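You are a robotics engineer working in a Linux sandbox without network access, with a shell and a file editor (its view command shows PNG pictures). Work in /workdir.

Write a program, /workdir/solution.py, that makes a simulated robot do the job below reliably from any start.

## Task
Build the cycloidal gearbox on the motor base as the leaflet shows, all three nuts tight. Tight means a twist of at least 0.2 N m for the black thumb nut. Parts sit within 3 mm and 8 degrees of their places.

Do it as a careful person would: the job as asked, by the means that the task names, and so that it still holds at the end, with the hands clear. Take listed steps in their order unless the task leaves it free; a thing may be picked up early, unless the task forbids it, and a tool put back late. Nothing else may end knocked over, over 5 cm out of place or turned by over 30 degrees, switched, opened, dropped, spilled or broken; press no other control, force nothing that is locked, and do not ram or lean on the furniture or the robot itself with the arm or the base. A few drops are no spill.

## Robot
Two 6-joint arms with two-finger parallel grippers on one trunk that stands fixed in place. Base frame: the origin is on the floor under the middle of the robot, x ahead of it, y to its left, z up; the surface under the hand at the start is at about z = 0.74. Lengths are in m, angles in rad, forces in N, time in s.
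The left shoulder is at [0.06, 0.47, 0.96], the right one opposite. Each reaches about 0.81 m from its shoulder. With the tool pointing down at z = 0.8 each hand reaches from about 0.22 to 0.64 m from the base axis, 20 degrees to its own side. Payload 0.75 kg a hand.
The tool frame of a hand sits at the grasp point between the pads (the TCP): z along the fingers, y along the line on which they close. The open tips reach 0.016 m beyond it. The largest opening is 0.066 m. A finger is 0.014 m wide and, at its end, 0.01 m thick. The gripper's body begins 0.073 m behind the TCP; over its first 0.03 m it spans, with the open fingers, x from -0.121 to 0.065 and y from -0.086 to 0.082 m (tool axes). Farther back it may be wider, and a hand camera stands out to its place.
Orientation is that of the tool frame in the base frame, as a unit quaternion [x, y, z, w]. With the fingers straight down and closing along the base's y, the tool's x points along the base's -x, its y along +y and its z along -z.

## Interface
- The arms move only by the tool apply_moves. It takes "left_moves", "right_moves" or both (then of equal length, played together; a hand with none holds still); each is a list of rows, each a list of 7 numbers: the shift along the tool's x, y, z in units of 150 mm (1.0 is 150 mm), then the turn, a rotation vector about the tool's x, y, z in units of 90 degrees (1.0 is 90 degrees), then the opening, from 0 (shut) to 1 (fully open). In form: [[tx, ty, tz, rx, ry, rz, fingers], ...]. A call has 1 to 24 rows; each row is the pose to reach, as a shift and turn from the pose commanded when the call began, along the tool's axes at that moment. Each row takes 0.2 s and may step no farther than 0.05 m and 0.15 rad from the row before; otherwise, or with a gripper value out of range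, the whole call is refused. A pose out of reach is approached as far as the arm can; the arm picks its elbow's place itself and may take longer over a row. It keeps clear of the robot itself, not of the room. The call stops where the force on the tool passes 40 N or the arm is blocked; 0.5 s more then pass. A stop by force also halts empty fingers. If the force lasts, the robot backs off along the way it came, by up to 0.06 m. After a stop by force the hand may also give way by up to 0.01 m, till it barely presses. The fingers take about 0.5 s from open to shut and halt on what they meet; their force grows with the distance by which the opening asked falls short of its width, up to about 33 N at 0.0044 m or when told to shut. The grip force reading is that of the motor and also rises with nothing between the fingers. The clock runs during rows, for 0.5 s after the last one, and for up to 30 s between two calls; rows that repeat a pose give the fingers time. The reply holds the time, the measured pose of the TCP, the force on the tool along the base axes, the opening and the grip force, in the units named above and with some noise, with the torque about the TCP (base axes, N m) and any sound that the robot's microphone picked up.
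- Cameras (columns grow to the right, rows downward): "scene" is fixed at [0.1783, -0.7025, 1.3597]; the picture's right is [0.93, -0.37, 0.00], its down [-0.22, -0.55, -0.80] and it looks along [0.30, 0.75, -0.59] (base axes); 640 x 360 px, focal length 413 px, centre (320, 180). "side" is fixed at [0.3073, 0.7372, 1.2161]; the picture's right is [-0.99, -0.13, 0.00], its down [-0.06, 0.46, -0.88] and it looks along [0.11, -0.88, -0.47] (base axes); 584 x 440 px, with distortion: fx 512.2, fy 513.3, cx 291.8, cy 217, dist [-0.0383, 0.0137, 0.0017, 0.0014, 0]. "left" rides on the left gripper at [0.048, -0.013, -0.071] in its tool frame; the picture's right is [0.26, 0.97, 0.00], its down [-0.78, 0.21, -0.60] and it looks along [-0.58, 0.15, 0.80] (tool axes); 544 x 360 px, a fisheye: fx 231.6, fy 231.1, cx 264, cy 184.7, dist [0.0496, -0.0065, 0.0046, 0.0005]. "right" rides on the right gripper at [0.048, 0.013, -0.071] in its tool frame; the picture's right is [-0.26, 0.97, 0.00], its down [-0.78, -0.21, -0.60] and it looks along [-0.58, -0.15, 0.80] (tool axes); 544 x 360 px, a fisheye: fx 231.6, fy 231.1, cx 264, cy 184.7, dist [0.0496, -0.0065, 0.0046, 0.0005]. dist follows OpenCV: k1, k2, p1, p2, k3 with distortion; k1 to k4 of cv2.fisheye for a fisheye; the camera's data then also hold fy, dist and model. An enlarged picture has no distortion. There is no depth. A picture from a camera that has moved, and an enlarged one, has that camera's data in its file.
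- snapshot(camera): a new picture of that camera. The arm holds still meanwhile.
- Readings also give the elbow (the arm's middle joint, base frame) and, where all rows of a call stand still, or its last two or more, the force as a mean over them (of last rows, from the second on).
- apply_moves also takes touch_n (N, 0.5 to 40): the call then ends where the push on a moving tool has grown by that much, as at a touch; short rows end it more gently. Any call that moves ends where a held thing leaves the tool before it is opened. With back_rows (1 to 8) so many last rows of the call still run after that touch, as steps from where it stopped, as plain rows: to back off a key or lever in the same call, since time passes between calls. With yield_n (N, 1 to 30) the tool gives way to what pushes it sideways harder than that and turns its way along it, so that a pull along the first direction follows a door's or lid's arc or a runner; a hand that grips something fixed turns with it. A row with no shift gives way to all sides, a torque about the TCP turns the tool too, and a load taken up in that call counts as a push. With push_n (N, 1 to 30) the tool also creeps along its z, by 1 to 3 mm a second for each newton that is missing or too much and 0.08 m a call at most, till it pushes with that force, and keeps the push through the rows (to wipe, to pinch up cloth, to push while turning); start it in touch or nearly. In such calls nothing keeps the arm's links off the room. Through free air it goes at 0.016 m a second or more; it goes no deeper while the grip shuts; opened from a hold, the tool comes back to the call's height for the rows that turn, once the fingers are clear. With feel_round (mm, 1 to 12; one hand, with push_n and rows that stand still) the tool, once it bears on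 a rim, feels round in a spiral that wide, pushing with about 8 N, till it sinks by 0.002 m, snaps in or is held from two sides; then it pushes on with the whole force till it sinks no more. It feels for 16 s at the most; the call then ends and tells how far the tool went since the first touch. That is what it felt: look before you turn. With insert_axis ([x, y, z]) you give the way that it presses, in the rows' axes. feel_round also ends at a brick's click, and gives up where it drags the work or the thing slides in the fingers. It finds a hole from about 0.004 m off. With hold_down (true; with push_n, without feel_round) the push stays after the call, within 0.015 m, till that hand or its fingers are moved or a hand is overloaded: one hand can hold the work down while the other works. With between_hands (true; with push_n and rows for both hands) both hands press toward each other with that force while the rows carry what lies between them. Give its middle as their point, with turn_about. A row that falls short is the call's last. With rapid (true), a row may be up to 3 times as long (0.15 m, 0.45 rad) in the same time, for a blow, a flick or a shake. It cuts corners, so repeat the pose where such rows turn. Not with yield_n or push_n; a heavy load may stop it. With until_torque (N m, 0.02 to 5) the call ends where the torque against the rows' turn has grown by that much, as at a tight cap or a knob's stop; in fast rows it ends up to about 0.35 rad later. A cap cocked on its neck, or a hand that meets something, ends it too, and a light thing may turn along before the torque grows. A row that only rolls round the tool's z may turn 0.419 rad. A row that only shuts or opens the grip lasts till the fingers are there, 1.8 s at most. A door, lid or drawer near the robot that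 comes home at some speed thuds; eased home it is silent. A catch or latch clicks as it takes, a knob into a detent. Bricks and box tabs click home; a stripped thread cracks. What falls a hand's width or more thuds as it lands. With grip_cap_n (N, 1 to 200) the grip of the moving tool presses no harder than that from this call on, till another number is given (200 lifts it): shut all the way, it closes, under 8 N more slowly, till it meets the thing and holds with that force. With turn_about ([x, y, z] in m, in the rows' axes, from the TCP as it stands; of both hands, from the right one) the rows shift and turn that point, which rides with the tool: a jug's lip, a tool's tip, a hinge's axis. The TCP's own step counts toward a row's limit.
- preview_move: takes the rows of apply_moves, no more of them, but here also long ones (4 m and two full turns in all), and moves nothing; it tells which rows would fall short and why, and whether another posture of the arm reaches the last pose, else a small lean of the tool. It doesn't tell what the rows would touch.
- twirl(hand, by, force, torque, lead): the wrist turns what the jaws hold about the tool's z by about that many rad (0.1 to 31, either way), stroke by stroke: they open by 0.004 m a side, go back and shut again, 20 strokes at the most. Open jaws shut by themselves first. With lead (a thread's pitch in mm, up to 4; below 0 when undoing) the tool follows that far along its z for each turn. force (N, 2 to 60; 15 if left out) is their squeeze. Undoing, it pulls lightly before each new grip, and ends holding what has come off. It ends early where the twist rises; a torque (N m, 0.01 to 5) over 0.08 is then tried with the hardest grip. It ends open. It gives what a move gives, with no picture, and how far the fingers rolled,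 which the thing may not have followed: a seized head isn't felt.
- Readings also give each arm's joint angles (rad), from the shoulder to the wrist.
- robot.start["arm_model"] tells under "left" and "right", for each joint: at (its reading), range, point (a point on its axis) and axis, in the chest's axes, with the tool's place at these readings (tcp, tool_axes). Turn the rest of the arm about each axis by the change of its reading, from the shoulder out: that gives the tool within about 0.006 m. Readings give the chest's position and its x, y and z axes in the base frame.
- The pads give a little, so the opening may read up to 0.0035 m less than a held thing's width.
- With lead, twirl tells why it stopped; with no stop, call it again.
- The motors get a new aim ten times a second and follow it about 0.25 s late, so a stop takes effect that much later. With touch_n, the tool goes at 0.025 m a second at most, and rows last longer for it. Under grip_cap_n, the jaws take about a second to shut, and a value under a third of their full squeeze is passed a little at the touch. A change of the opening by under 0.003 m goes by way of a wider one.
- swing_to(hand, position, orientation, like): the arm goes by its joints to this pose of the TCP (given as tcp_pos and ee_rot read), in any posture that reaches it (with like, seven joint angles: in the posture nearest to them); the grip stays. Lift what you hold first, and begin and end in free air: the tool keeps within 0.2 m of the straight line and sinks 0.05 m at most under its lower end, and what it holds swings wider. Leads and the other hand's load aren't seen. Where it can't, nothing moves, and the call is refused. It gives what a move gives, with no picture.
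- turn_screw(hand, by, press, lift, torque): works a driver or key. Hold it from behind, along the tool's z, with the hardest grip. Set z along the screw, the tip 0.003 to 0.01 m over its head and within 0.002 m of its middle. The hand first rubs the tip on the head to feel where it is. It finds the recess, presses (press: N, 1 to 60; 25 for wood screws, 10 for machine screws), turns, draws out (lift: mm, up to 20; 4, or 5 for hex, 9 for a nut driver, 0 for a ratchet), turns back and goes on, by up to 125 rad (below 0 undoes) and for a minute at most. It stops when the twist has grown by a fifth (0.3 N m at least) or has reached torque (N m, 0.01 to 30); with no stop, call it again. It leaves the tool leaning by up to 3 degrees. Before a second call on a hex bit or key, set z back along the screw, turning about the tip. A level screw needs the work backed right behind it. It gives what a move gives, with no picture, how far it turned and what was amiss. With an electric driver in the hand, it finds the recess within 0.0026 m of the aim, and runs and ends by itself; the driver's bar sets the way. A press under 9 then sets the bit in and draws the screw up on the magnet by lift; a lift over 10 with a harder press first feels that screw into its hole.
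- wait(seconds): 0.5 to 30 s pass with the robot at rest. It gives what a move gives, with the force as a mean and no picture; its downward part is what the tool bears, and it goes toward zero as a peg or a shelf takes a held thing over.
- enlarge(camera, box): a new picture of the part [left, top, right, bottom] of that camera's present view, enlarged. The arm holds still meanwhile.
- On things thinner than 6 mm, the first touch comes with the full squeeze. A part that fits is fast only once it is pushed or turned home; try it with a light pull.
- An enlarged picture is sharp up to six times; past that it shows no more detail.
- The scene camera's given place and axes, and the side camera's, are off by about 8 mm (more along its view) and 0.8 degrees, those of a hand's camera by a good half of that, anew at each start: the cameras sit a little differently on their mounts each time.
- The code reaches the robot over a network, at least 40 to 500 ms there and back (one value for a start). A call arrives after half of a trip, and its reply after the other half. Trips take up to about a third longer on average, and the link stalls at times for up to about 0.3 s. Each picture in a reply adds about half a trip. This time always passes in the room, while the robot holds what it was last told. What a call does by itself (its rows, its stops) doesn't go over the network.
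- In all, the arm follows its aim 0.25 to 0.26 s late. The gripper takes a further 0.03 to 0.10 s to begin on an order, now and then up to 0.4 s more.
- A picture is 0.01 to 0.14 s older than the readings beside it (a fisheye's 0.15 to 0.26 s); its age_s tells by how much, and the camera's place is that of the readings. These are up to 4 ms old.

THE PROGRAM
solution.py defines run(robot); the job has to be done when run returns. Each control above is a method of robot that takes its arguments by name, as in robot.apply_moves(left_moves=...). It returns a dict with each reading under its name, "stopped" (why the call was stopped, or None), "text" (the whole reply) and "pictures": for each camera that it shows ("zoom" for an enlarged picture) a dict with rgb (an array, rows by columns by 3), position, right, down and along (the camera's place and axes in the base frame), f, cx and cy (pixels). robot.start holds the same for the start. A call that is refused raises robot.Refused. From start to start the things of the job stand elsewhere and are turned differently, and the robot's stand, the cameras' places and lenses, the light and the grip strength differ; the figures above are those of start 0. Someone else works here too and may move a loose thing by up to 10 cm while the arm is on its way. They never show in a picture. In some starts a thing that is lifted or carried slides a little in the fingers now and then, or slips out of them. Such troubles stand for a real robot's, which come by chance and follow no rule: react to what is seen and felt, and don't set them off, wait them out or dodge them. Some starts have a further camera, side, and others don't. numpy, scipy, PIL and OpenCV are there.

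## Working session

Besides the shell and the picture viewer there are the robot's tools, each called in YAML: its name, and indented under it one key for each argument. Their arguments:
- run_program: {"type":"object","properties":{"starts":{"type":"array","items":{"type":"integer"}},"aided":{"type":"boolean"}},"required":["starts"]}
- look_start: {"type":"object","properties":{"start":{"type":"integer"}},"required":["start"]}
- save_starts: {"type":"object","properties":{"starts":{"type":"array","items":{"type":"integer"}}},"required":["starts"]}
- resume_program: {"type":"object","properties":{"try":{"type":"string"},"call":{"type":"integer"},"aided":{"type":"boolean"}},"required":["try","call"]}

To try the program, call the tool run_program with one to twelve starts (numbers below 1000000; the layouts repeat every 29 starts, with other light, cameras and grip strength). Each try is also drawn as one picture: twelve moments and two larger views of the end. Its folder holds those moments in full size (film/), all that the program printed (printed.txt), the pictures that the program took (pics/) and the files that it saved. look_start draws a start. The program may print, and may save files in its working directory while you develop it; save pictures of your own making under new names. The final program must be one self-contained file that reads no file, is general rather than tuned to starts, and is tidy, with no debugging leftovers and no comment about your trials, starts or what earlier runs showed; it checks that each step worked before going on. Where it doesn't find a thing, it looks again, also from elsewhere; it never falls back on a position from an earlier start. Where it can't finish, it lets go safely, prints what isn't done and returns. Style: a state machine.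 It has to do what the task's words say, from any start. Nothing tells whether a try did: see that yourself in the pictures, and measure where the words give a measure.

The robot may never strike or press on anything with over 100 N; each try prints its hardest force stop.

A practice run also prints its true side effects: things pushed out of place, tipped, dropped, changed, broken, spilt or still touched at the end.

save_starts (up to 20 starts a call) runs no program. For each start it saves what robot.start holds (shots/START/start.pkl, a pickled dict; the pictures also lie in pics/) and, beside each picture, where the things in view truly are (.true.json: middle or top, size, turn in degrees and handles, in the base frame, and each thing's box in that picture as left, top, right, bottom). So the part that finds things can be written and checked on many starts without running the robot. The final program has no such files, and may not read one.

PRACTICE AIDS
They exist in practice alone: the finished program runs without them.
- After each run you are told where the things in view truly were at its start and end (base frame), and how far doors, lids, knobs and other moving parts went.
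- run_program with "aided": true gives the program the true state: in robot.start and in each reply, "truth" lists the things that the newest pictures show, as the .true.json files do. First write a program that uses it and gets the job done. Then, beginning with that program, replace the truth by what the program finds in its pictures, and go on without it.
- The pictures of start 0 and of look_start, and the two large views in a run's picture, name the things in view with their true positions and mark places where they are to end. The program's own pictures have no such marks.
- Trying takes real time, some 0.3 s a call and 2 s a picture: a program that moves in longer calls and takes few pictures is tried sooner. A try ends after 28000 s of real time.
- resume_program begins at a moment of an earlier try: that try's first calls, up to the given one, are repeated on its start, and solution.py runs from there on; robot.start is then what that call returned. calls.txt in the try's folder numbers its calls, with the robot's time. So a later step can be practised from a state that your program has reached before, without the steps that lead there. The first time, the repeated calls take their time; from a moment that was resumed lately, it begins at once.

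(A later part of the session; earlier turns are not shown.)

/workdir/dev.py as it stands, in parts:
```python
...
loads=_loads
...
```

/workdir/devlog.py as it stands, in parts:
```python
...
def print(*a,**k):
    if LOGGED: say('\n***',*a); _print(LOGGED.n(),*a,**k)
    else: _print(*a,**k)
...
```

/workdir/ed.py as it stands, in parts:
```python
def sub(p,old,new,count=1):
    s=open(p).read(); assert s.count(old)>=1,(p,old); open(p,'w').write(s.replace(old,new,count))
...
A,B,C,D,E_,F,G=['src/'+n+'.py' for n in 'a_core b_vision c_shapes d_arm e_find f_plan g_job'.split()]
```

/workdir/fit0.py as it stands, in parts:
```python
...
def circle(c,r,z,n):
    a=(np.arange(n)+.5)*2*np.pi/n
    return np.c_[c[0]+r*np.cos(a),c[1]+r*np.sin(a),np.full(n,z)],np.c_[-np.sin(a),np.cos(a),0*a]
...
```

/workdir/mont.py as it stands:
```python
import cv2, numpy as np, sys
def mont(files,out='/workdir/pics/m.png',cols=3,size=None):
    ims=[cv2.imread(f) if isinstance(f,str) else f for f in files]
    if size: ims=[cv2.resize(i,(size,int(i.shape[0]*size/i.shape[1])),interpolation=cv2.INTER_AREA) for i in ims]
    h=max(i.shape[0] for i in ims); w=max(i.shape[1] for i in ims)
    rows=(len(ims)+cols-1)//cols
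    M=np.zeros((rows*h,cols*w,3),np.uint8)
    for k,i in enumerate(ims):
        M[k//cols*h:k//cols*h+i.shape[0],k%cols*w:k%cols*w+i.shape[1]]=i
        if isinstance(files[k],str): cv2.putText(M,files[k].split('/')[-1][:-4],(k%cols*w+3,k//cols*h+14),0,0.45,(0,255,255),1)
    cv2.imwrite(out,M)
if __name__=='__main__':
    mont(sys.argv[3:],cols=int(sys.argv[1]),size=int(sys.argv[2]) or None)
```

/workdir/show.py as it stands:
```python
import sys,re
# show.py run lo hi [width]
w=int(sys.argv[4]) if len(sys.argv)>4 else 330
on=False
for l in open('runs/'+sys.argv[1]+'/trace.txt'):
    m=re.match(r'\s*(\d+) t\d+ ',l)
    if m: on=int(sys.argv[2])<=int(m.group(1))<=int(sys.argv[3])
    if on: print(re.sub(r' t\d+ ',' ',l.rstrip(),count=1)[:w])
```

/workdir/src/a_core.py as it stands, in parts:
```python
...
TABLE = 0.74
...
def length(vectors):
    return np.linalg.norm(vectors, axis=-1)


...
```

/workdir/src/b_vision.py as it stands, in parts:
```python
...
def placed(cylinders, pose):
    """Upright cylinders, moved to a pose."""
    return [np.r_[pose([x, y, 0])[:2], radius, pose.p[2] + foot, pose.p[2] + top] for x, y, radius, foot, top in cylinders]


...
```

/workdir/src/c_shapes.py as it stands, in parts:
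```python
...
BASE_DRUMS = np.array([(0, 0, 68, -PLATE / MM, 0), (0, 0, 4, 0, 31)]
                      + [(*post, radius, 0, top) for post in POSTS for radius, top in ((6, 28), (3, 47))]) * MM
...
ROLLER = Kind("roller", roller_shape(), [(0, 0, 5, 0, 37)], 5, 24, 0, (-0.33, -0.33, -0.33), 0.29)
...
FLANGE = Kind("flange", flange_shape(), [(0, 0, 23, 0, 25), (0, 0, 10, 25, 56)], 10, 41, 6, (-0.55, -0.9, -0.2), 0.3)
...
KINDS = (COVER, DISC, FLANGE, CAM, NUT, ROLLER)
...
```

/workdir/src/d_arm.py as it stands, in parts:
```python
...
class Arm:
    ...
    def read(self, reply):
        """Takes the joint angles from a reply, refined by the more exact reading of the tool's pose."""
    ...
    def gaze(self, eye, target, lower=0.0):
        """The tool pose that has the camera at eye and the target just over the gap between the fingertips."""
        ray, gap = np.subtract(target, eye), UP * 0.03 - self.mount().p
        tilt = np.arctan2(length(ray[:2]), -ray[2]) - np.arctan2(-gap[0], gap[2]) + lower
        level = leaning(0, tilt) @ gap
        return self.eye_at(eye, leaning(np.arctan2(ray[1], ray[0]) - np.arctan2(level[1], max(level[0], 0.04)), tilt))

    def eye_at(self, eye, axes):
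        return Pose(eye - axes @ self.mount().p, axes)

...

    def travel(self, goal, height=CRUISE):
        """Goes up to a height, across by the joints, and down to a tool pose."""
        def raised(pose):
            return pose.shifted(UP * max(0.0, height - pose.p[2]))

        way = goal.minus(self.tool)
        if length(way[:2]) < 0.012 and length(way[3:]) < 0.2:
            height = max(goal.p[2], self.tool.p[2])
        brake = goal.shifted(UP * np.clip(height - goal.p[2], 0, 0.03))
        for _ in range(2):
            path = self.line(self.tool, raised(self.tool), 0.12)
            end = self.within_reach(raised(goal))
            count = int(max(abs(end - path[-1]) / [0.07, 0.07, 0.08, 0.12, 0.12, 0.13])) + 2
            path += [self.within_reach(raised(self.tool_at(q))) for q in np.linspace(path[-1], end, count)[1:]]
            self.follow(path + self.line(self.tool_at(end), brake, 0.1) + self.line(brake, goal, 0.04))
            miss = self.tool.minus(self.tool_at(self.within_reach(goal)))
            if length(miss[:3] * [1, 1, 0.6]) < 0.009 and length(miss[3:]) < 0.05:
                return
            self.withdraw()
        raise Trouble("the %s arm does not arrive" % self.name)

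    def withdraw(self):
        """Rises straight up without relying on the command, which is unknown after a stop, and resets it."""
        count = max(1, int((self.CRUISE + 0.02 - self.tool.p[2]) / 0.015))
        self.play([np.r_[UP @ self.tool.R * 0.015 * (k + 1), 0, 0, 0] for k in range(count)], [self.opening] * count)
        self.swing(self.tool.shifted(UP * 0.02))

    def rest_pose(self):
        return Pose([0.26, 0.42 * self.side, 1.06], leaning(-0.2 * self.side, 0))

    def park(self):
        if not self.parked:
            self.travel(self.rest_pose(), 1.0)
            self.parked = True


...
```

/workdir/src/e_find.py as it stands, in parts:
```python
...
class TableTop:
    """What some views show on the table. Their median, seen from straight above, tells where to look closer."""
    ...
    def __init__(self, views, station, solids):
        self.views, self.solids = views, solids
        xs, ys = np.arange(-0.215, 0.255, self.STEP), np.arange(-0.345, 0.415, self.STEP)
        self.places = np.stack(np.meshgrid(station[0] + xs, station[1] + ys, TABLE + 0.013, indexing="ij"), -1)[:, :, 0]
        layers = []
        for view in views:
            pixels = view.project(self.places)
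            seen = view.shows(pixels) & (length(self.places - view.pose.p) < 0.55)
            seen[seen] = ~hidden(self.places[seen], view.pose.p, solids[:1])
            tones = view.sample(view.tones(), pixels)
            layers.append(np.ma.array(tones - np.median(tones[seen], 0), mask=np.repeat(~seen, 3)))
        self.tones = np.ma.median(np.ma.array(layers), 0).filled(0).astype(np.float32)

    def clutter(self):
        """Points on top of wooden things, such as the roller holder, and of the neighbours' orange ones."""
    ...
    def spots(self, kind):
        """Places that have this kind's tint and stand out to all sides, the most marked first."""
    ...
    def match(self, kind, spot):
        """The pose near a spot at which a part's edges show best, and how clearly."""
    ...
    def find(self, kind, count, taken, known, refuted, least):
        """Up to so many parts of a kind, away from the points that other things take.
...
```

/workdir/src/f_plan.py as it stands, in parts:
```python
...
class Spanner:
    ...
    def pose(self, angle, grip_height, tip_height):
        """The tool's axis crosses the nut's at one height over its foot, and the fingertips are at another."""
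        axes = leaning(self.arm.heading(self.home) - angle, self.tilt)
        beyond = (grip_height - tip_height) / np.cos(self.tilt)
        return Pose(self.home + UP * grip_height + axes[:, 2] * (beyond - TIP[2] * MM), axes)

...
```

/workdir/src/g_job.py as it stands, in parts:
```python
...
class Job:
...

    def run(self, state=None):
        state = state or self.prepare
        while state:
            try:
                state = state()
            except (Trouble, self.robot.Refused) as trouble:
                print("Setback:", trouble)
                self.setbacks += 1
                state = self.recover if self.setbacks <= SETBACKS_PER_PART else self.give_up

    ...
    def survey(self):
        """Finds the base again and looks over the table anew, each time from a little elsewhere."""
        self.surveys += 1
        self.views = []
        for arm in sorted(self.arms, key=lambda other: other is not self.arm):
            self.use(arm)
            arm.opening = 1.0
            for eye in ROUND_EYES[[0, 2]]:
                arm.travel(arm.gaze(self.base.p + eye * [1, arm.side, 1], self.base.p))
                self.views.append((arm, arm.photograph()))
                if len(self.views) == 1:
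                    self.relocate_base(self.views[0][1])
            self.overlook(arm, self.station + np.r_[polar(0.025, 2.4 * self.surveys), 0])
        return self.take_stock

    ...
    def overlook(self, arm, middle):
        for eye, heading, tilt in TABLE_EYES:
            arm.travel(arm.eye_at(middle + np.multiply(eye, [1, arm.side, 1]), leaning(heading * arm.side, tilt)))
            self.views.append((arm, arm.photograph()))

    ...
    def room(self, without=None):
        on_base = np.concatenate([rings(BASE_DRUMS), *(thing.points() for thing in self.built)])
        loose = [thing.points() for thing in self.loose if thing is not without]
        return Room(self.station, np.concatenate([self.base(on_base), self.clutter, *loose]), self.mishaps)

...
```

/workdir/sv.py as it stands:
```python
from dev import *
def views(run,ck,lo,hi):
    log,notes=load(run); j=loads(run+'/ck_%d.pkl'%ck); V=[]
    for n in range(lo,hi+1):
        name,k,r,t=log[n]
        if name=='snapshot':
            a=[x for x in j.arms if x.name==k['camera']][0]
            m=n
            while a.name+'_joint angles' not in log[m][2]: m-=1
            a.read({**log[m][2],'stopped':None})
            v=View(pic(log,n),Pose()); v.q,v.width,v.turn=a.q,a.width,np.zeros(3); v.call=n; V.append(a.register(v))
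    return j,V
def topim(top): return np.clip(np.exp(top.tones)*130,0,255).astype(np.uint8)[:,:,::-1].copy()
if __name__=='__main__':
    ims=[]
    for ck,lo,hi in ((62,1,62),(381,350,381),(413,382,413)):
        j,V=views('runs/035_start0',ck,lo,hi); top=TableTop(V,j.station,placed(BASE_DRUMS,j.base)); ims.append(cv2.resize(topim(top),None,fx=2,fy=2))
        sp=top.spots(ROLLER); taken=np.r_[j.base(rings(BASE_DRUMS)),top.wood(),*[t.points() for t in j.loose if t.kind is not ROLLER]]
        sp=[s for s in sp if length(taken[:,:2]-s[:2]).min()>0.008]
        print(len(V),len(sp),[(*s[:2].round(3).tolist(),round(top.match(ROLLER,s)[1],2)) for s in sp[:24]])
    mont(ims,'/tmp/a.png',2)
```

View /workdir/runs/041_start17/film.png

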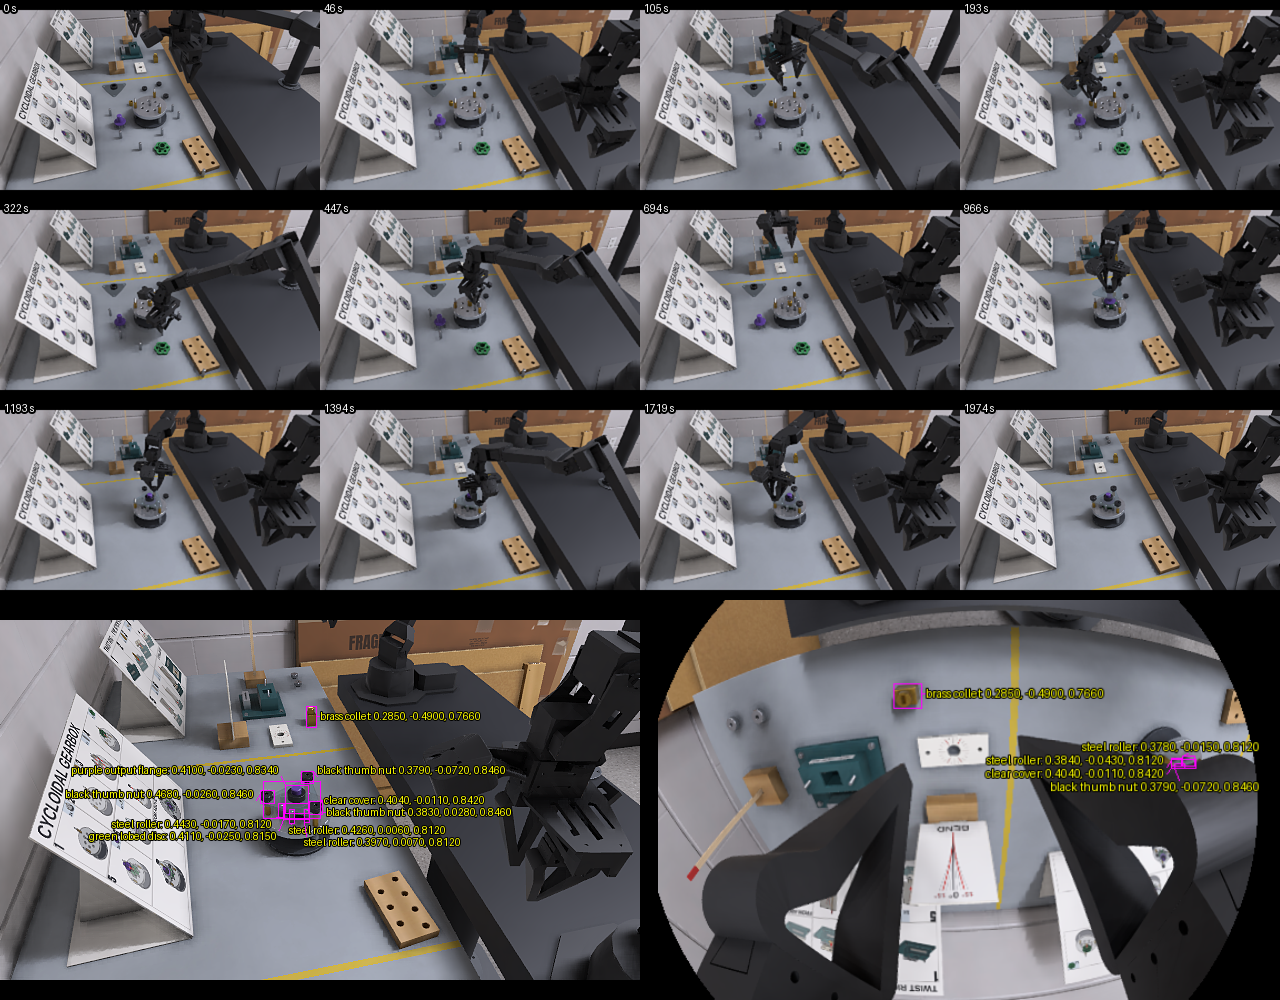

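```bash
cd /workdir; cat u6.py; echo ------; cat u7.py; echo -----; cat dev.py; python3 show.py 041_start17 0 61 600
```

```text
from sv import *
import re
def surveys():
    """(name, job, views, true rollers in the job's frame)"""
    for run in sorted(glob.glob('runs/040_*')):
        tr=open(run+'/trace.txt').read(); log,_=loads(run+'/log.pkl'); cks=sorted(int(f.split('_')[-1][:-4]) for f in glob.glob(run+'/ck_*.pkl'))
        starts=[int(x) for x in re.findall(r'(\d+) t\d+ (?:prepare|survey)',tr)]; ends=[int(x) for x in re.findall(r'(\d+) t\d+ take_stock',tr)]
        for hi in ends:
            lo=max(s for s in starts if s<hi)+1
            if hi not in cks: continue
            j,V=views(run,hi,lo,hi)
            if not any(s.kind is ROLLER for st in j.steps for s in st): continue
            T={}
            for l in log[lo:hi+1]:
                t=l[2].get('truth') or []
                for x in (t.get('things',[]) if isinstance(t,dict) else t): T[(x['name'],*np.round(x['centre'][:2],2))]=x
            b=[x for x in T.values() if x['name']=='motor base']; off=j.base.p[:2]-b[0]['centre'][:2] if b else 0
            R=np.array([x['centre'][:2]+off for x in T.values() if x['name']=='steel roller' and x['centre'][2]<0.78])
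            yield run[-7:]+'@%d'%hi,j,V,R
if __name__=='__main__':
    ims=[]; D=[]
    for name,j,V,R in surveys():
        top=TableTop(V,j.station,placed(BASE_DRUMS,j.base)); im=cv2.resize(topim(top),None,fx=1.4,fy=1.4)
        for r in R:
            u=((r-top.places[0,0,:2])/0.002*1.4)[::-1].astype(int); cv2.circle(im,tuple(u.tolist()),14,(0,0,255))
        cv2.putText(im,name,(2,12),0,.5,(0,255,255)); ims.append(im)
        taken=np.concatenate([j.base(rings(BASE_DRUMS)),top.clutter(),*[t.points() for t in j.loose if t.kind is not ROLLER and t.pose.p[2]<0.76]])
        sp=np.array([s for s in top.spots(ROLLER) if length(taken[:,:2]-s[:2]).min()>0.008]); o=[]
        for r in R:
            k=length(sp[:,:2]-r).argmin(); d=length(sp[k,:2]-r)
            o.append('#%d d%.0f c%.2f'%(k,d*1e3,top.match(ROLLER,np.r_[r,TABLE+0.013])[1]))
        print(name,len(V),len(sp),o,flush=True); D.append((name,j.station,j.base,taken,V,R))
    mont(ims,'/tmp/a.png',3)
------
from u6 import *
for name,j,V,R in surveys():
    top=TableTop(V,j.station,placed(BASE_DRUMS,j.base))
    taken=np.concatenate([j.base(rings(BASE_DRUMS)),top.clutter(),*[t.points() for t in j.loose if t.kind is not ROLLER and t.pose.p[2]<0.76]])
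    sp=np.array([s for s in top.spots(ROLLER) if length(taken[:,:2]-s[:2]).min()>0.008]); T=[];F=[]
    for k,s in enumerate(sp[:29]):
        pose,c=top.match(ROLLER,s)
        if c<0.6: continue
        views=[v for v in V if v.shows(v.project(s[None]))[0] and not hidden(s[None],v.pose.p,top.solids)[0]]
        views=sorted(views,key=lambda v:length(v.pose.p-s))[:6]
        per=[scan(ROLLER.shape,[v],[pose],grid(0.002,0.001),0.001,top.solids)[1]/ROLLER.clarity for v in views]
        o='#%d %.2f m%.2f n%d'%(k,c,np.median(per),len(views))
        if len(R) and length(R-pose.p[:2]).min()<0.012: T.append(o)
        else: F.append(o+'(%.2f,%.2f)'%tuple((pose.p-j.station)[:2]))
    print(name,len(R),'TRUE',T,'\n      FALSE',F,flush=True)
-----
import pickle,glob,os,sys,time
for f in sorted(glob.glob('/workdir/src/[a-h]_*.py')): exec(compile(open(f).read(),f,'exec'))
exec(open('/workdir/devlog.py').read())
from mont import mont
np.set_printoptions(suppress=True,precision=4,linewidth=200)
def draw(view,items,k=1,g=0.7,solids=()):
    im=(255*(view.rgb[:,:,::-1]/255.)**g).astype(np.uint8); im=cv2.resize(im,None,fx=k,fy=k,interpolation=cv2.INTER_CUBIC)
    for n,(shape,pose) in enumerate(items):
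        for u in outline_in(view,shape,pose,solids)[1]: cv2.circle(im,tuple(np.round(((u+.5)*k-.5)*16).astype(int).tolist()),14,[(0,0,255),(0,255,255),(255,255,0),(255,0,255)][n%4],-1,cv2.LINE_AA,4)
    return im
def crop(im,view,p,r,k=1,size=500):
    u=(view.project(p)+.5)*k; R=r*view.scale(p)*k
    return cv2.warpAffine(im,np.array([[size/2/R,0,size/2-u[0]*size/2/R],[0,size/2/R,size/2-u[1]*size/2/R]]),(size,size),flags=cv2.INTER_LINEAR)
def load(run):
    d=glob.glob(f'/workdir/runs/{run:03d}_*')[0] if isinstance(run,int) else run
    log,notes=_loads(d+'/log.pkl'); fs=sorted(glob.glob(d+'/pics/*.png'),key=lambda f:int(os.path.basename(f).split('_')[0])); 
    first=[f for f in fs if os.path.basename(f).startswith('000_')]; rest=fs[len(fs)-sum(len(l[2].get('pictures') or {}) for l in log[1:]):]; i=0
    for n,(name,k,r,t) in enumerate(log):
        for cam,p in (r.get('pictures') or {}).items():
            if n==0: p['file']=d+f'/pics/000_{cam}.png'
            else: p['file']=rest[i]; i+=1
    return log,notes
def pic(log,n,cam=None):
    P=log[n][2]['pictures']; p=dict(P[cam] if cam else list(P.values())[0]); p['rgb']=cv2.imread(p['file'])[:,:,::-1]; return p
loads=_loads

def noted(run,tags=None):
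    log,notes=load(run); out=[]
    for n in notes:
        if 'view' in n and (tags is None or n['tag'] in tags):
            k=n['n']
            while not log[k][2].get('pictures'): k-=1
            v=View(pic(log,k),n['view'][0]); v.q,v.width,v.turn=n['view'][1:4]; v.note=n; v.call=k
            if len(n['view'])>4: v.covered=cv2.imdecode(n['view'][4],0)
            out.append(v)
    return out
def shot(v,size=400,items=None,r=None,k=2):
    items=items or [(getattr(s,'shape',s),p) for s,p in v.note['items']]
    kind,p=v.note['items'][-1]; h=getattr(kind,'height',0); r=r or max(getattr(kind,'radius',.068),h/2)*1.25
    im=crop(draw(v,items,k),v,p(UP*h/2),r,k,size); cv2.putText(im,'%d %s'%(v.call,v.note['tag']),(2,12),0,.45,(0,255,255)); return im
if 'Job' not in globals():
    class Job: pass
  0 prepare f0.91/120 b0.84/865 f0.91/127 b0.77/891 b0.79/860 b0.78/887 b0.80/865 b0.75/843 f0.90/125 b0.83/860 f0.91/126 b0.72/846 b0.75/865 b0.77/905 b0.76/857 b0.76/846
```

```bash
cd /workdir; cat sv.py; cat > v1.py <<'E'
from sv import *
ims=[]
for run,hi,lo,kind,at in [('runs/041_start17',62,1,ROLLER,(0.284,0.294)),('runs/041_start17',260,231,ROLLER,(0.284,0.294)),('runs/041_start17',297,268,ROLLER,(0.284,0.294))]:
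    j,V=views(run,hi,lo,hi)
    top=TableTop(V,j.station,placed(BASE_DRUMS,j.base)); im=cv2.resize(topim(top),None,fx=1.6,fy=1.6)
    cl=top.clutter()
    for c in cl: cv2.circle(im,tuple((((c[:2]-top.places[0,0,:2])/0.002*1.6)[::-1]).astype(int).tolist()),0,(255,0,0))
    sp=top.spots(kind); k=length(sp[:,:2]-at).argmin()
    print(j.station,len(sp),k,sp[k],'clutter gap',length(cl[:,:2]-sp[k,:2]).min(),top.match(kind,np.r_[at,TABLE+.013])[1])
    ims.append(im)
mont(ims,'/tmp/a.png',2)
E
python3 v1.py; python3 show.py 041_start43 30 62 400;  python3 show.py 041_start43 300 345 400
```

```text
from dev import *
def views(run,ck,lo,hi):
    log,notes=load(run); j=loads(run+'/ck_%d.pkl'%ck); V=[]
    for n in range(lo,hi+1):
        name,k,r,t=log[n]
        if name=='snapshot':
            a=[x for x in j.arms if x.name==k['camera']][0]
            m=n
            while a.name+'_joint angles' not in log[m][2]: m-=1
            a.read({**log[m][2],'stopped':None})
            v=View(pic(log,n),Pose()); v.q,v.width,v.turn=a.q,a.width,np.zeros(3); v.call=n; V.append(a.register(v))
    return j,V
def topim(top): return np.clip(np.exp(top.tones)*130,0,255).astype(np.uint8)[:,:,::-1].copy()
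if __name__=='__main__':
    ims=[]
    for ck,lo,hi in ((62,1,62),(381,350,381),(413,382,413)):
        j,V=views('runs/035_start0',ck,lo,hi); top=TableTop(V,j.station,placed(BASE_DRUMS,j.base)); ims.append(cv2.resize(topim(top),None,fx=2,fy=2))
        sp=top.spots(ROLLER); taken=np.r_[j.base(rings(BASE_DRUMS)),top.wood(),*[t.points() for t in j.loose if t.kind is not ROLLER]]
        sp=[s for s in sp if length(taken[:,:2]-s[:2]).min()>0.008]
        print(len(V),len(sp),[(*s[:2].round(3).tolist(),round(top.match(ROLLER,s)[1],2)) for s in sp[:24]])
    mont(ims,'/tmp/a.png',2)
[ 0.4023 -0.0174  0.804 ] 100 18 [0.2833 0.2936 0.753 ] clutter gap 0.0020000000000000018 1.3383055396433399
[ 0.4023 -0.0174  0.804 ] 98 18 [0.2993 0.2836 0.753 ] clutter gap 0.01019803902718558 1.3763529333665863
[ 0.4023 -0.0174  0.804 ] 106 19 [0.2833 0.2936 0.753 ] clutter gap 0.01216552506059645 1.156587794535398
  300 inspect base 0.70/1177 (-0.2,-0.0,0.4,0.7) seated 0.82 (0.2,0.2,-0.1,2.9)
301 choose
*** Setback: no flange is found
  301 recover
  304 survey
  334 take_stock [('co', 0.455, -0.134), ('fl', 0.693, 0.293), ('nu', 0.571, -0.02), ('nu', 0.294, -0.053), ('nu', 0.315, -0.206)]
334 choose plan left tilt 0.39 cost 0.7
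  335 approach flange [0.693 0.293] look 0.80 (2.8,1.4,0.7,-2.4) plan left tilt 0.40 cost 0.7
  338 take go (-1.2,1.4,-1.3) look 0.82 (0.1,0.1,-0.1,0.3) go (-0.4,-0.4,-0.1) w18.8 go (-2.2,0.6,-6.0)
  343 bring hand 0.77 (-0.4,-0.5,0.2,4.0,-10.8) seat 0.4
  345 insert hand 0.78 (0.0,0.0,0.0,-0.3,-0.1) base 0.71/1204 (0.4,0.7,1.1,-0.2) off (-3.4,-2.0,59.3,1.4,2.0,-2.6) go (-1.2,-0.2,-0.9) base 0.71/870 (0.3,0.2,0.9,0.3) off (-1.7,-0.3,26.3,0.3,7.0,-3.1) go (-0.4,1.0,-1.6) go (-0.7,0.7,-1.9) go (-1.2,0.9,-1.4) go (-1.1,0.7,-1.2) go (-0.3,0.5,-1.2) go (0.1,-0.4,2.7) hand 0.83 (0.6,0.1,-0.3,12.2,-0.8) base 0.72/804 (0.1,0.2,0.5,-0.4) off (-0.4,-0.4,0.1
```

View /tmp/a.png

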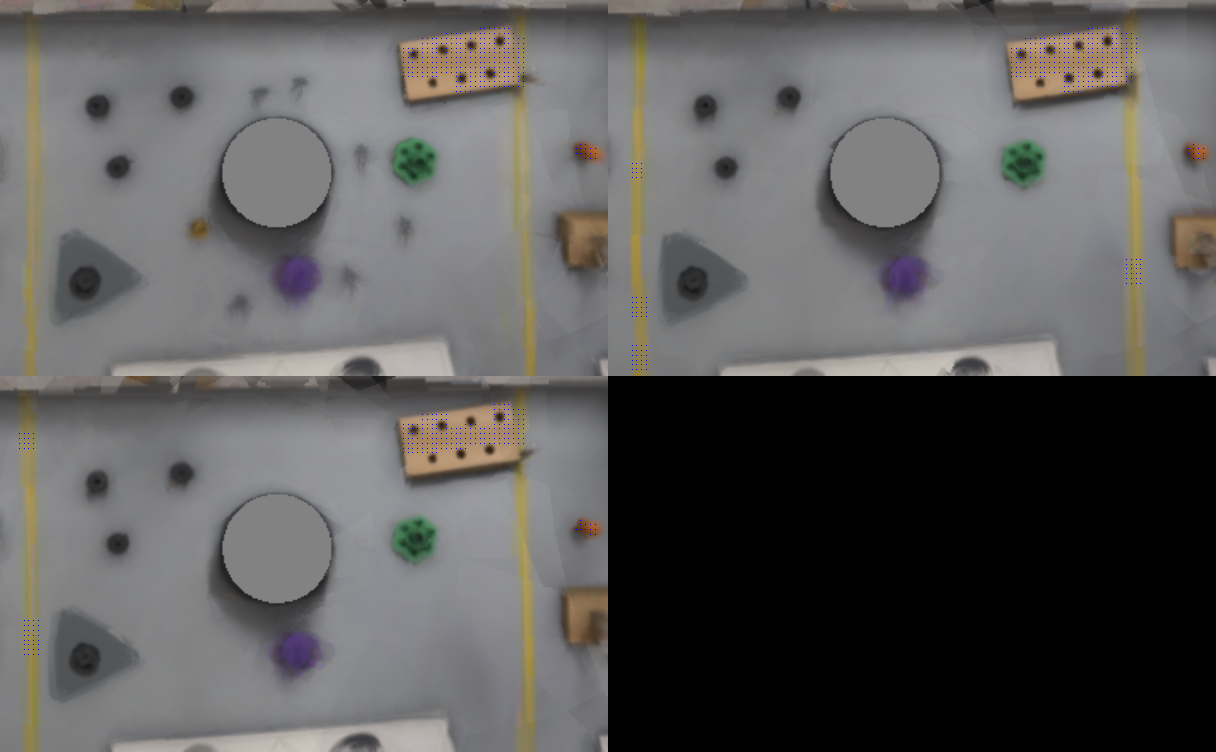

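```bash
cd /workdir; cat > v2.py <<'E'
from sv import *
import re
for run in sorted(glob.glob('runs/04[01]_*')):
    tr=open(run+'/trace.txt').read(); hi=int(re.findall(r'(\d+) t\d+ take_stock',tr)[0])
    j,V=views(run,hi,1,hi)
    top=TableTop(V,j.station,placed(BASE_DRUMS,j.base)); cl=top.clutter()
    o=[]
    for k,s in enumerate(top.spots(ROLLER)[:40]):
        g=length(cl[:,:2]-s[:2]).min()
        if g<=0.008: o.append('#%d g%.0f %.2f'%(k,g*1e3,top.match(ROLLER,s)[1]))
    print(run,o,flush=True)
    if run.endswith('43'):
        sp=top.spots(FLANGE); print(j.station,sp[:6],[top.match(FLANGE,s)[1] for s in sp[:4]],top.match(FLANGE,np.array([0.693,0.293,0.753]))[1])
        cv2.imwrite('/tmp/a.png',cv2.resize(topim(top),None,fx=2,fy=2))
E
python3 v2.py
```

```text
runs/040_start14 ['#0 g2 0.58', '#1 g2 0.39', '#2 g2 0.46', '#4 g2 0.69', '#5 g2 0.70', '#6 g2 0.83', '#11 g4 0.07', '#15 g6 0.25', '#18 g4 0.46', '#21 g6 0.51', '#27 g4 0.33']
runs/040_start15 ['#0 g2 0.41', '#1 g3 0.52', '#2 g3 0.71', '#3 g3 0.41', '#4 g3 0.53', '#5 g3 0.80', '#6 g3 0.80', '#7 g6 0.15', '#17 g6 0.03']
runs/040_start19 ['#0 g3 0.51', '#1 g3 0.69', '#2 g3 0.61', '#5 g3 0.66', '#6 g3 0.92', '#7 g3 0.76', '#8 g3 0.90', '#21 g4 0.20', '#24 g4 0.09', '#28 g4 0.08', '#33 g6 0.11', '#36 g6 0.20']
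runs/040_start2 ['#0 g3 0.32', '#1 g3 0.56', '#2 g2 0.31', '#3 g3 0.41', '#4 g3 0.62', '#6 g3 0.74', '#7 g2 0.65', '#8 g6 0.29', '#21 g4 0.11', '#26 g4 0.28']
runs/041_start17 ['#0 g0 0.39', '#1 g2 0.44', '#2 g0 0.42', '#3 g2 0.40', '#4 g2 0.29', '#5 g6 0.77', '#6 g3 0.82', '#16 g4 0.35', '#18 g2 1.32', '#33 g4 0.18']
runs/041_start3 ['#0 g3 0.37', '#1 g3 0.71', '#2 g3 0.56', '#3 g3 0.37', '#4 g3 0.80', '#5 g3 0.51', '#6 g3 0.68', '#9 g6 0.13', '#19 g6 0.37', '#28 g6 0.38']
runs/041_start43 ['#0 g2 0.51', '#1 g3 0.77', '#3 g2 0.58', '#4 g2 0.76', '#5 g2 0.74', '#12 g4 0.02', '#16 g6 0.23', '#19 g4 0.32', '#20 g4 0.42', '#21 g6 0.32']
[0.4596 0.027  0.804 ] [[ 0.2966 -0.052   0.753 ]
 [ 0.3166 -0.206   0.753 ]
 [ 0.4606 -0.138   0.753 ]
 [ 0.5706 -0.018   0.753 ]
 [ 0.5206  0.072   0.753 ]
 [ 0.5046 -0.034   0.753 ]] [np.float64(0.6386054370958897), np.float64(0.46547620818979396), np.float64(0.8144996319906049), np.float64(0.2738897313070561)] 1.3203157737549278
runs/041_start48 ['#0 g3 0.52', '#1 g3 0.87', '#3 g3 0.76', '#4 g3 0.92', '#6 g3 0.75', '#7 g3 0.81', '#8 g3 1.12', '#21 g6 0.12', '#23 g4 0.30', '#31 g4 0.29', '#32 g4 0.08', '#35 g6 0.45']
```

View /tmp/a.png

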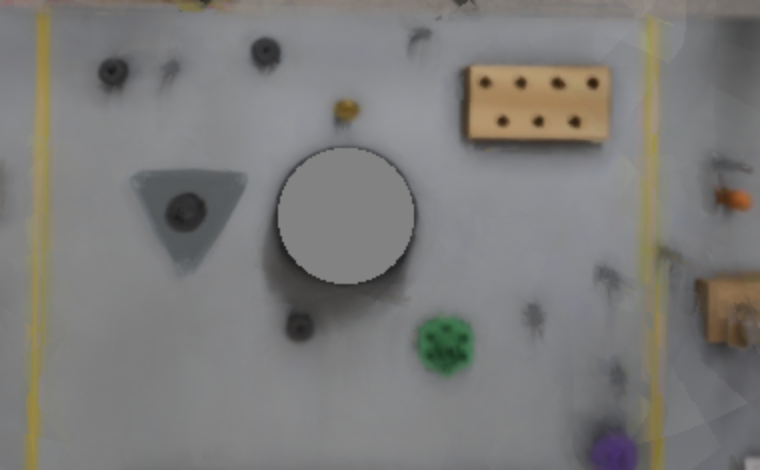

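```bash
cd /workdir; python3 show.py 041_start3 495 530 420; echo; python3 show.py 041_start3 845 935 330; echo; python3 show.py 041_start48 0 70 330; echo;  python3 show.py 041_start48 385 440 900; sed -n 50,60p runs/041_start48/calls.txt | cut -c1-250; cat tr.py
```

```text
  495 tighten base 0.64/1431 (-0.0,0.2,0.1,-3.2) seated 0.87 (-0.1,-0.3,-6.7,-0.0) PAST 27.0 (0.846, -90.0) go (0.3,1.7,-0.3) w24.6 T16 T5 T18 T30 T27 T25 T9 T21 T1
*** Setback: stopped in row 4 (right hand): the held thing left the tool; the commanded pose is now the measured one
  510 recover w9.0
  514 revisit
  515 inspect base 0.53/1948 (-1.4,-7.6,0.6,-129.3) seated 0.85 (-0.5,-0.2,-6.4,-0.0) PAST 28.0 (0.846, -98.0)
  516 screw base 0.65/1368 (-0.5,0.1,0.1,-1.9) seated 0.87 (-0.2,-0.2,-6.6,-0.0) PAST 28.0 (0.846, -98.0)
  518 tighten base 0.65/1552 (-0.0,0.1,0.3,0.9) seated 0.87 (-0.2,-0.2,-6.6,-0.0) PAST 28.0 (0.846, -98.0) go (0.5,1.3,-0.6) w25.1 T14 T17 T10 T19 T21 T13 T10 T23 T17 T18 T22 w43.7 go (-0.4,0.7,0.7)

  846 approach nut [ 0.565 -0.129] look 0.83 (0.0,-1.4,0.0,0.0) plan right tilt 0.29 cost 0.2
  849 take go (0.0,-1.2,-1.4) look 0.86 (-0.3,0.1,0.2,0.0) go (-2.3,-2.1,-5.0) go (-1.1,0.8,-1.0) w24.9 go (-0.1,1.2,-3.0)
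  855 bring hand 0.84 (-2.2,1.5,-2.3,0.3,2.2) seat 0.3
  857 insert hand 0.82 (0.1,-0.0,0.0,6.2,-0.8) base 0.53/1408 (0.4,-2.0,0.6,13.1) off (-0.9,1.6,23.9,-6.4,-1.6,-9.2) go (0.3,1.1,2.0) base 0.52/1433 (0.0,-0.0,0.8,1.1) off (0.3,1.2,15.7,-3.1,-1.8,-1.2) go (0.5,0.3,1.3) go (-0.5,-0.8,-5.2) go (-0.5,-0.8,-0.7) go (-0.3,-0.7,3.1) hand 0.85 (-0.1,-0.1,0.2,-1.6,0.2) base 0.56/1402 (0
  867 inspect base 0.51/1478 (-0.4,-0.2,1.1,-0.3) seated 0.85 (-0.2,-0.3,-0.1,0.0) PAST 0.0 (0.852, -99.0)
  868 screw base 0.50/1584 (0.2,0.1,0.6,2.9) seated 0.85 (-0.3,-0.5,-0.1,-0.0) PAST 0.0 (0.852, -99.0) go (0.4,-0.5,-1.3) w25.3 w35.5 w25.8 w35.8 w25.7 w35.8 go (0.7,-0.4,-2.7) go (0.2,-0.1,-2.2) go (0.7,1.7,5.0) go (0.1,-1.5,-5.0)
*** Setback: the fingers of the right hand do not get round the part
  889 recover
  892 revisit
  894 inspect base 0.49/983 (0.0,-0.0,1.0,-12.4) seated 0.83 (-0.3,-0.0,-2.6,0.0) PAST -143.0 (0.85, -99.0)
  895 screw base 0.52/1696 (-0.4,-0.1,0.8,4.7) seated 0.86 (-0.0,-0.1,-2.7,-0.0) PAST -143.0 (0.85, -99.0) go (1.0,0.2,-1.1) w25.8 w35.6 w25.7 w35.4 go (-0.6,0.3,-1.1) w26.1 w36.0 go (0.1,0.4,-1.6) base 0.50/1564 (0.6,-0.1,0.9,3.7) seated 0.85 (-0.3,-0.5,-5.4,-0.0) PAST 81.0 (0.847, -99.0)
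  916 tighten base 0.52/1571 (0.1,0.0,0.7,-0.0) seated 0.85 (-0.3,-0.5,-5.4,0.0) PAST 81.0 (0.847, -99.0) go (-0.4,0.2,-1.4) w24.6 T2 w43.7 go (-0.5,0.1,-1.9)
  924 tighten base 0.53/1543 (0.1,0.1,0.9,3.7) seated 0.85 (-0.2,-0.6,-5.7,0.0) PAST 163.0 (0.847, -99.0) go (0.0,-0.8,-2.0) w24.6 T-1 w43.6 go (-0.8,0.4,-1.7)
  932 tighten base 0.53/1475 (-0.3,-0.4,0.9,-4.2) seated 0.84 (-0.2,-0.4,-5.6,-0.0) PAST -118.0 (0.847, -99.0) go (0.1,-0.8,-1.7) w24.8 T9 w43.9 go (-1.1,0.2,-1.7)

  0 prepare f0.91/120 b0.84/847 f0.91/127 b0.78/876 b0.75/861 b0.75/887 b0.77/857 b0.73/832 f0.91/125 b0.83/858 f0.91/129 b0.75/825 b0.80/857 b0.79/823
*** Setback: the left arm does not arrive
  56 recover
  59 prepare b0.83/845 b0.77/856 b0.76/865 b0.75/884 b0.78/857 b0.73/835 b0.83/866 b0.75/868 b0.79/859 b0.78/839 b0.80/690 b0.81/828

386 choose plan right tilt 0.15 cost 0.1
  388 approach disc [ 0.363 -0.131] look 0.82 (2.8,-4.2,-0.7,2.7) plan right tilt 0.15 cost 0.1
  391 take go (0.4,0.5,0.5) look 0.86 (-0.6,-0.6,-0.9,-2.7) go (1.1,-0.2,0.5) w22.9 go (0.8,0.2,-1.7)
  396 bring hand 0.83 (0.1,-1.3,0.2,7.5,-3.2) seat 0.8
  399 insert hand 0.81 (-0.0,0.0,0.1,0.3,0.2) base 0.71/741 (-0.3,0.0,-1.0,-0.7) off (0.3,-1.3,63.5,1.7,1.7,3.6) go (0.2,-1.0,-1.2) base 0.69/681 (0.1,-0.1,-0.0,-0.6) off (-0.0,-1.0,31.9,-0.6,4.7,1.2) go (0.1,-1.4,-1.6) go (-0.2,-0.6,-1.8) go (-0.1,-0.6,-3.0) go (0.2,-0.4,1.2) go (0.3,-0.6,-0.8) go (0.5,-0.2,0.6) go (1.3,0.5,3.7) go (1.0,0.7,4.1) go (1.3,0.8,8.3) go (1.2,0.9,8.5) hand 0.74 (1.9,0.1,5.3,10.9,-9.9) base 0.71/817 (0.4,0.1,0.1,0.3) off (0.4,0.3,-0.1,-0.7,1.6,12.2)
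*** Setback: the disc stops 5 mm short of its seat
  413 recover
  416 bring hand 0.82 (-2.1,-0.2,0.4,-95.1,4.0) seat 2.0
  418 insert hand 0.82 (-0.0,0.0,-0.0,0.4,-0.2) base 0.74/693 (-0.0,0.3,0.4,-0.2) off (0.5,-0.8,62.1,-7.8,4.9,5.5) go (-0.6,0.4,-3.3) base 0.70/733 (-0.3,-0.2,0.2,1.6) off (-0.6,0.3,30.9,-4.1,9.2,-0.4) go (0.1,-0.1,-3.1) go (-0.8,0.1,-3.1) go (-0.8,-0.6,-1.6) go (0.5,0.6,1.4) go (-0.5,-0.5,-3.0) go (0.7,0.2,-1.1) go (-0.2,-0.2,-0.8) go (0.4,0.2,2.6) hand 0.72 (-0.0,0.1,-0.0,1.9,-3.7) base 0.72/846 (0.3,0.1,-0.1,-2.4) off (0.1,0.2,-0.1,-0.6,1.4,9.5) w28.8 go (0.9,-0.0,-2.2)
  432 inspect base 0.70/1180 (-0.2,-0.2,0.4,0.8) seated 0.80 (0.1,0.2,0.2,7.7)
433 choose plan left tilt 0.06 cost 0.0
  435 approach flange [0.494 0.138] look 0.81 (0.2,-0.1,-0.9,-72.0) plan left tilt 0.06 cost 0.0
  438 take go (0.9,-0.5,0.6) look 0.84 (0.1,0.1,-0.0,394.5) go (0.5,-0.4,0.2) w18.5 go (-1.5,1.4,-2.5)
50 99.2 s apply_moves
51 102.6 s apply_moves
52 103.6 s apply_moves
53 104.6 s swing_to
54 107.0 s apply_moves
55 107.8 s apply_moves
56 108.7 s swing_to
57 110.0 s wait
58 110.8 s apply_moves
59 111.9 s swing_to
60 112.8 s swing_to
from dev import *
def calls(run,ck,lo,hi,first=0):
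    log,notes=load(run); j=loads(ck)
    for n in range(lo,min(hi,len(log))):
        name,k,r,t=log[n]
        h=[x for x in ('left','right') if x+'_moves' in k or k.get('hand')==x]
        if not h or 'refused' in r: print(n,name,r.get('refused','')); continue
        h=h[0]; a=[x for x in j.arms if x.name==h][0]
        a.read({**r,'stopped':None}); T=j.base.inverse()@a.tool
        print(n,name[:5],h[0],{x.replace(h+'_',''):(len(y) if isinstance(y,list) else y) for x,y in k.items() if x not in('hand','position','orientation','like')},'t%.0f'%t,r['t'],(T.p*1e3).round(1),'tilt %.2f'%np.arccos(-T.R[2,2]),a.q.round(2),'w%.1f'%(a.width*1e3),r[h+'_contact_force'],r[h+'_ft_torque'],r.get('stopped') or '')
    return log,notes,j
if __name__=='__main__': calls(sys.argv[1],sys.argv[2],int(sys.argv[3]),int(sys.argv[4]))
```

```bash
cd /workdir; ls runs/041_start48/ck_* | sort -t_ -k3 -n | head -3; python3 tr.py runs/041_start48 runs/041_start48/ck_56.pkl 44 58 | cut -c1-260; python3 - <<'E'
from dev import *
log,_=loads('runs/041_start48/log.pkl')
for n in (51,54): print(log[n][2]['text'][:500]); print()
j=loads('runs/041_start48/ck_56.pkl'); print(j.base.p,j.base.yaw)
E
```

```text
runs/041_start48/ck_56.pkl
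runs/041_start48/ck_119.pkl
runs/041_start48/ck_137.pkl
44 apply l {'moves': 15} t128 86.5 [-21.8 228.2 224.7] tilt 0.43 [-0.47  0.43  1.13 -0.46  1.38  1.08] w65.9 [-10.4, 4.8, -4.0] [0.02, -0.14, 0.05] 
45 snapshot 
46 enlarge 
47 apply l {'moves': 20} t137 93.3 [ -3.7 205.3 201.3] tilt 0.32 [-0.51  0.88  0.37 -0.41  1.9   1.52] w65.9 [18.1, -9.8, 3.1] [0.07, 0.26, -0.15] 
48 snapshot 
49 enlarge 
50 apply l {'moves': 15} t147 99.2 [-63.2 101.4 153.7] tilt 0.05 [-0.82  0.96  0.34 -0.1   1.78 -0.11] w65.9 [-10.9, 11.5, -2.3] [-0.21, -0.07, -0.03] 
51 apply l {'moves': 14} t150 102.6 [-114.2   43.6  113.7] tilt 0.17 [-1.01  1.01  0.39  0.09  1.66 -1.13] w65.9 [9.4, -16.4, 1.6] [0.1, 0.16, -0.04] 
52 apply l {'moves': 2} t151 103.6 [-114.8   44.2  148.2] tilt 0.19 [-1.01  1.01  0.27  0.09  1.75 -1.12] w65.9 [-5.1, 7.6, -0.6] [-0.23, -0.07, -0.01] 
53 swing l {} t152 104.6 [-118.6   51.1  137.1] tilt 0.17 [-1.01  1.    0.34  0.09  1.75 -1.12] w65.9 [9.0, -14.5, -0.4] [-0.19, -0.18, -0.04] 
54 apply l {'moves': 9} t154 107.0 [-114.2   42.6  167.5] tilt 0.21 [-1.01  0.95  0.32  0.09  1.71 -1.13] w65.9 [-6.5, 11.3, -3.3] [-0.21, -0.15, -0.02] 
55 apply l {'moves': 1} t154 107.8 [-115.5   44.4  175.2] tilt 0.21 [-1.01  0.95  0.3   0.09  1.73 -1.13] w65.9 [-6.4, 10.1, -2.8] [-0.21, -0.15, -0.01] 
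56 swing l {} t155 108.7 [-118.8   49.9  166.5] tilt 0.19 [-1.01  0.96  0.32  0.09  1.76 -1.12] w65.9 [7.6, -12.5, 0.3] [-0.18, -0.17, -0.02] 
57 wait 
t: 102.6
left_tcp_pos: [0.3904, -0.0267, 0.9208]
left_ee_rot: [-0.063, 0.996, -0.012, 0.058]
left_contact_force: [9.4, -16.4, 1.6]
left_mean force: [11.01, -17.58, 1.56]
left_ft_torque: [0.1, 0.16, -0.04]
left_width: 0.0659
left_gripper_force: 0.0
left_joint angles: [1.014, 1.009, 0.0, 0.394, -0.089, 1.663, 1.126]
left_elbow: [0.2095, 0.228, 1.0665]
right_tcp_pos: [0.2601, -0.4146, 1.0591]
right_ee_rot: [-0.11, 0.994, 0.016, 0.013]
right_contact_force: [2.6, 0.6, -0.9]
right_mean force: [2.11, 0

t: 107.0
left_tcp_pos: [0.3907, -0.0273, 0.9749]
left_ee_rot: [-0.066, 0.994, -0.047, 0.076]
left_contact_force: [-6.5, 11.3, -3.3]
left_mean force: [-6.47, 10.87, -3.34]
left_ft_torque: [-0.21, -0.15, -0.02]
left_width: 0.0659
left_gripper_force: 0.0
left_joint angles: [1.014, 0.955, 0.0, 0.323, -0.089, 1.71, 1.126]
left_elbow: [0.2098, 0.2359, 1.0842]
right_tcp_pos: [0.26, -0.4146, 1.0592]
right_ee_rot: [-0.11, 0.994, 0.016, 0.013]
right_contact_force: [1.1, -0.1, 0.5]
right_mean force: [2.14,

[ 0.5033 -0.071   0.804 ] -0.0025135157817479303
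```

```bash
cd /workdir; cp -r src old/src_ctx10a; cat ed.py; python3 - <<'E'
from ed import *
sub(E_,"np.arange(-0.215, 0.255, self.STEP)","np.arange(-0.215, 0.275, self.STEP)")
sub(D,'''def travel(self, goal, height=CRUISE):
        """Goes up to a height, across by the joints, and down to a tool pose."""''','''def travel(self, goal, height=CRUISE, slack=0.009):
        """Goes up to a height, across by the joints, and down to within some slack of a tool pose."""''')
sub(D,"< 0.009 and length(miss[3:]) < 0.05:","< slack and length(miss[3:]) < 5.5 * slack:")
sub(D,'''    def withdraw(self):''','''    def visit(self, goal, height=CRUISE):
        """Travels to a pose in free air, which need not be met closely."""
        self.travel(goal, height, 0.025)

    def withdraw(self):''')
sub(D,"self.travel(self.rest_pose(), 1.0)","self.visit(self.rest_pose(), 1.0)")
s=open(G).read()
s=s.replace("arm.travel(arm.gaze(","arm.visit(arm.gaze(").replace("arm.travel(arm.eye_at(","arm.visit(arm.eye_at(")
s=s.replace('''    def run(self, state=None):
        state = state or self.prepare
''','''    def run(self):
        state = self.prepare
''')
open(G,'w').write(s)
E
grep -n "visit(\|travel(" src/*.py; cat z5.py; cat > v3.py <<'E'
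from sv import *
import re
for run in sorted(glob.glob('runs/04[01]_*')):
    tr=open(run+'/trace.txt').read(); hi=int(re.findall(r'(\d+) t\d+ take_stock',tr)[0])
    j,V=views(run,hi,1,hi); old=j.loose; j.loose=[]
    top=TableTop(V,j.station,placed(BASE_DRUMS,j.base)); j.clutter=top.clutter()
    for kind in KINDS:
        j.loose+=top.find(kind,{'roller':7,'nut':3}.get(kind.name,1),j.room().points,[],[],0.9)
    f=lambda A,B:[(t.kind.name,*t.pose.p[:2].round(3).tolist()) for t in A if not any(u.kind is t.kind and length(u.pose.p-t.pose.p)<0.008 for u in B)]
    print(run,len(old),len(j.loose),'new',f(j.loose,old),'lost',f(old,j.loose),flush=True)
E
python3 v3.py
```

```text
def sub(p,old,new,count=1):
    s=open(p).read(); assert s.count(old)>=1,(p,old); open(p,'w').write(s.replace(old,new,count))
def between(p,a,b,new):
    s=open(p).read(); i=s.index(a); k=s.index(b,i) if b else len(s); open(p,'w').write(s[:i]+new+s[k:])
A,B,C,D,E_,F,G=['src/'+n+'.py' for n in 'a_core b_vision c_shapes d_arm e_find f_plan g_job'.split()]
src/d_arm.py:280:    def travel(self, goal, height=CRUISE, slack=0.009):
src/d_arm.py:301:    def visit(self, goal, height=CRUISE):
src/d_arm.py:303:        self.travel(goal, height, 0.025)
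src/d_arm.py:316:            self.visit(self.rest_pose(), 1.0)
src/g_job.py:69:                arm.visit(arm.gaze(self.base.p + eye * [1, arm.side, 1], self.base.p))
src/g_job.py:121:            self.arm.travel(self.over_thing(max(0.02, 0.062 - self.thing.kind.height)))
src/g_job.py:146:            self.arm.travel(self.holding(self.goal, 0.06))
src/g_job.py:149:        self.arm.travel(self.holding(self.base @ self.goal, max(0.066, self.seat.entry + 0.015) - self.goal.p[2]))
src/g_job.py:184:    def revisit(self):
src/g_job.py:191:        self.arm.travel((stance.pose @ grip_on(self.seat.kind, HEADINGS[column], TILTS[row])).shifted(UP * 0.06))
src/g_job.py:272:            self.arm.travel(self.holding(stance.pose @ spin, 0.06))
src/g_job.py:297:            arm.visit(arm.gaze(eye * mirror, self.base.p if self.base else [0.45, -0.03, 0.8], 0.15), 1.0)
src/g_job.py:309:            arm.visit(arm.gaze(self.base.p + eye * mirror, self.base.p))
src/g_job.py:328:            arm.visit(arm.eye_at(middle + np.multiply(eye, [1, arm.side, 1]), leaning(heading * arm.side, tilt)))
src/g_job.py:450:        self.arm.travel(spanner.hovering())
class X(Job):
    def yaw(s):
        T=s.robot.last_truth; p=(s.base@s.seat.pose).p
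        n=[t for t in T if 'nut' in t['name'] and length(np.array(t['centre'][:2])-p[:2])<0.025]; c=[t for t in T if 'cover' in t['name']]
        return (n[0]['yaw']-c[0]['yaw'],n[0]['centre'][2],c[0]['yaw']) if n and c else (0,0,0)
    def measure(s):
        f=Job.measure(s)
        if s.seat.kind is NUT:
            y=s.yaw()
            if not s.sunk: s.y0=y[0]
            say('PAST',(s.y0-y[0]+180)%360-180,y[1:])
        return f
    def choose(s):
        if s.steps and s.setbacks>=4 and not s.things(s.steps[0][0].kind):
            print('SKIP',s.steps[0][0].kind.name); s.steps[0].pop(); s.steps=[x for x in s.steps if x]; s.setbacks=0; return s.choose
        return Job.choose(s)
def main(r):
    X(r).run()
runs/040_start14 14 14 new [] lost []
runs/040_start15 13 14 new [('roller', 0.604, 0.075)] lost []
runs/040_start19 14 14 new [] lost []
runs/040_start2 14 14 new [] lost []
runs/041_start17 13 14 new [('roller', 0.649, 0.383)] lost []
runs/041_start3 14 14 new [] lost []
runs/041_start43 13 14 new [('flange', 0.693, 0.294)] lost []
runs/041_start48 14 14 new [('roller', 0.761, 0.327)] lost [('roller', 0.508, 0.22)]
```

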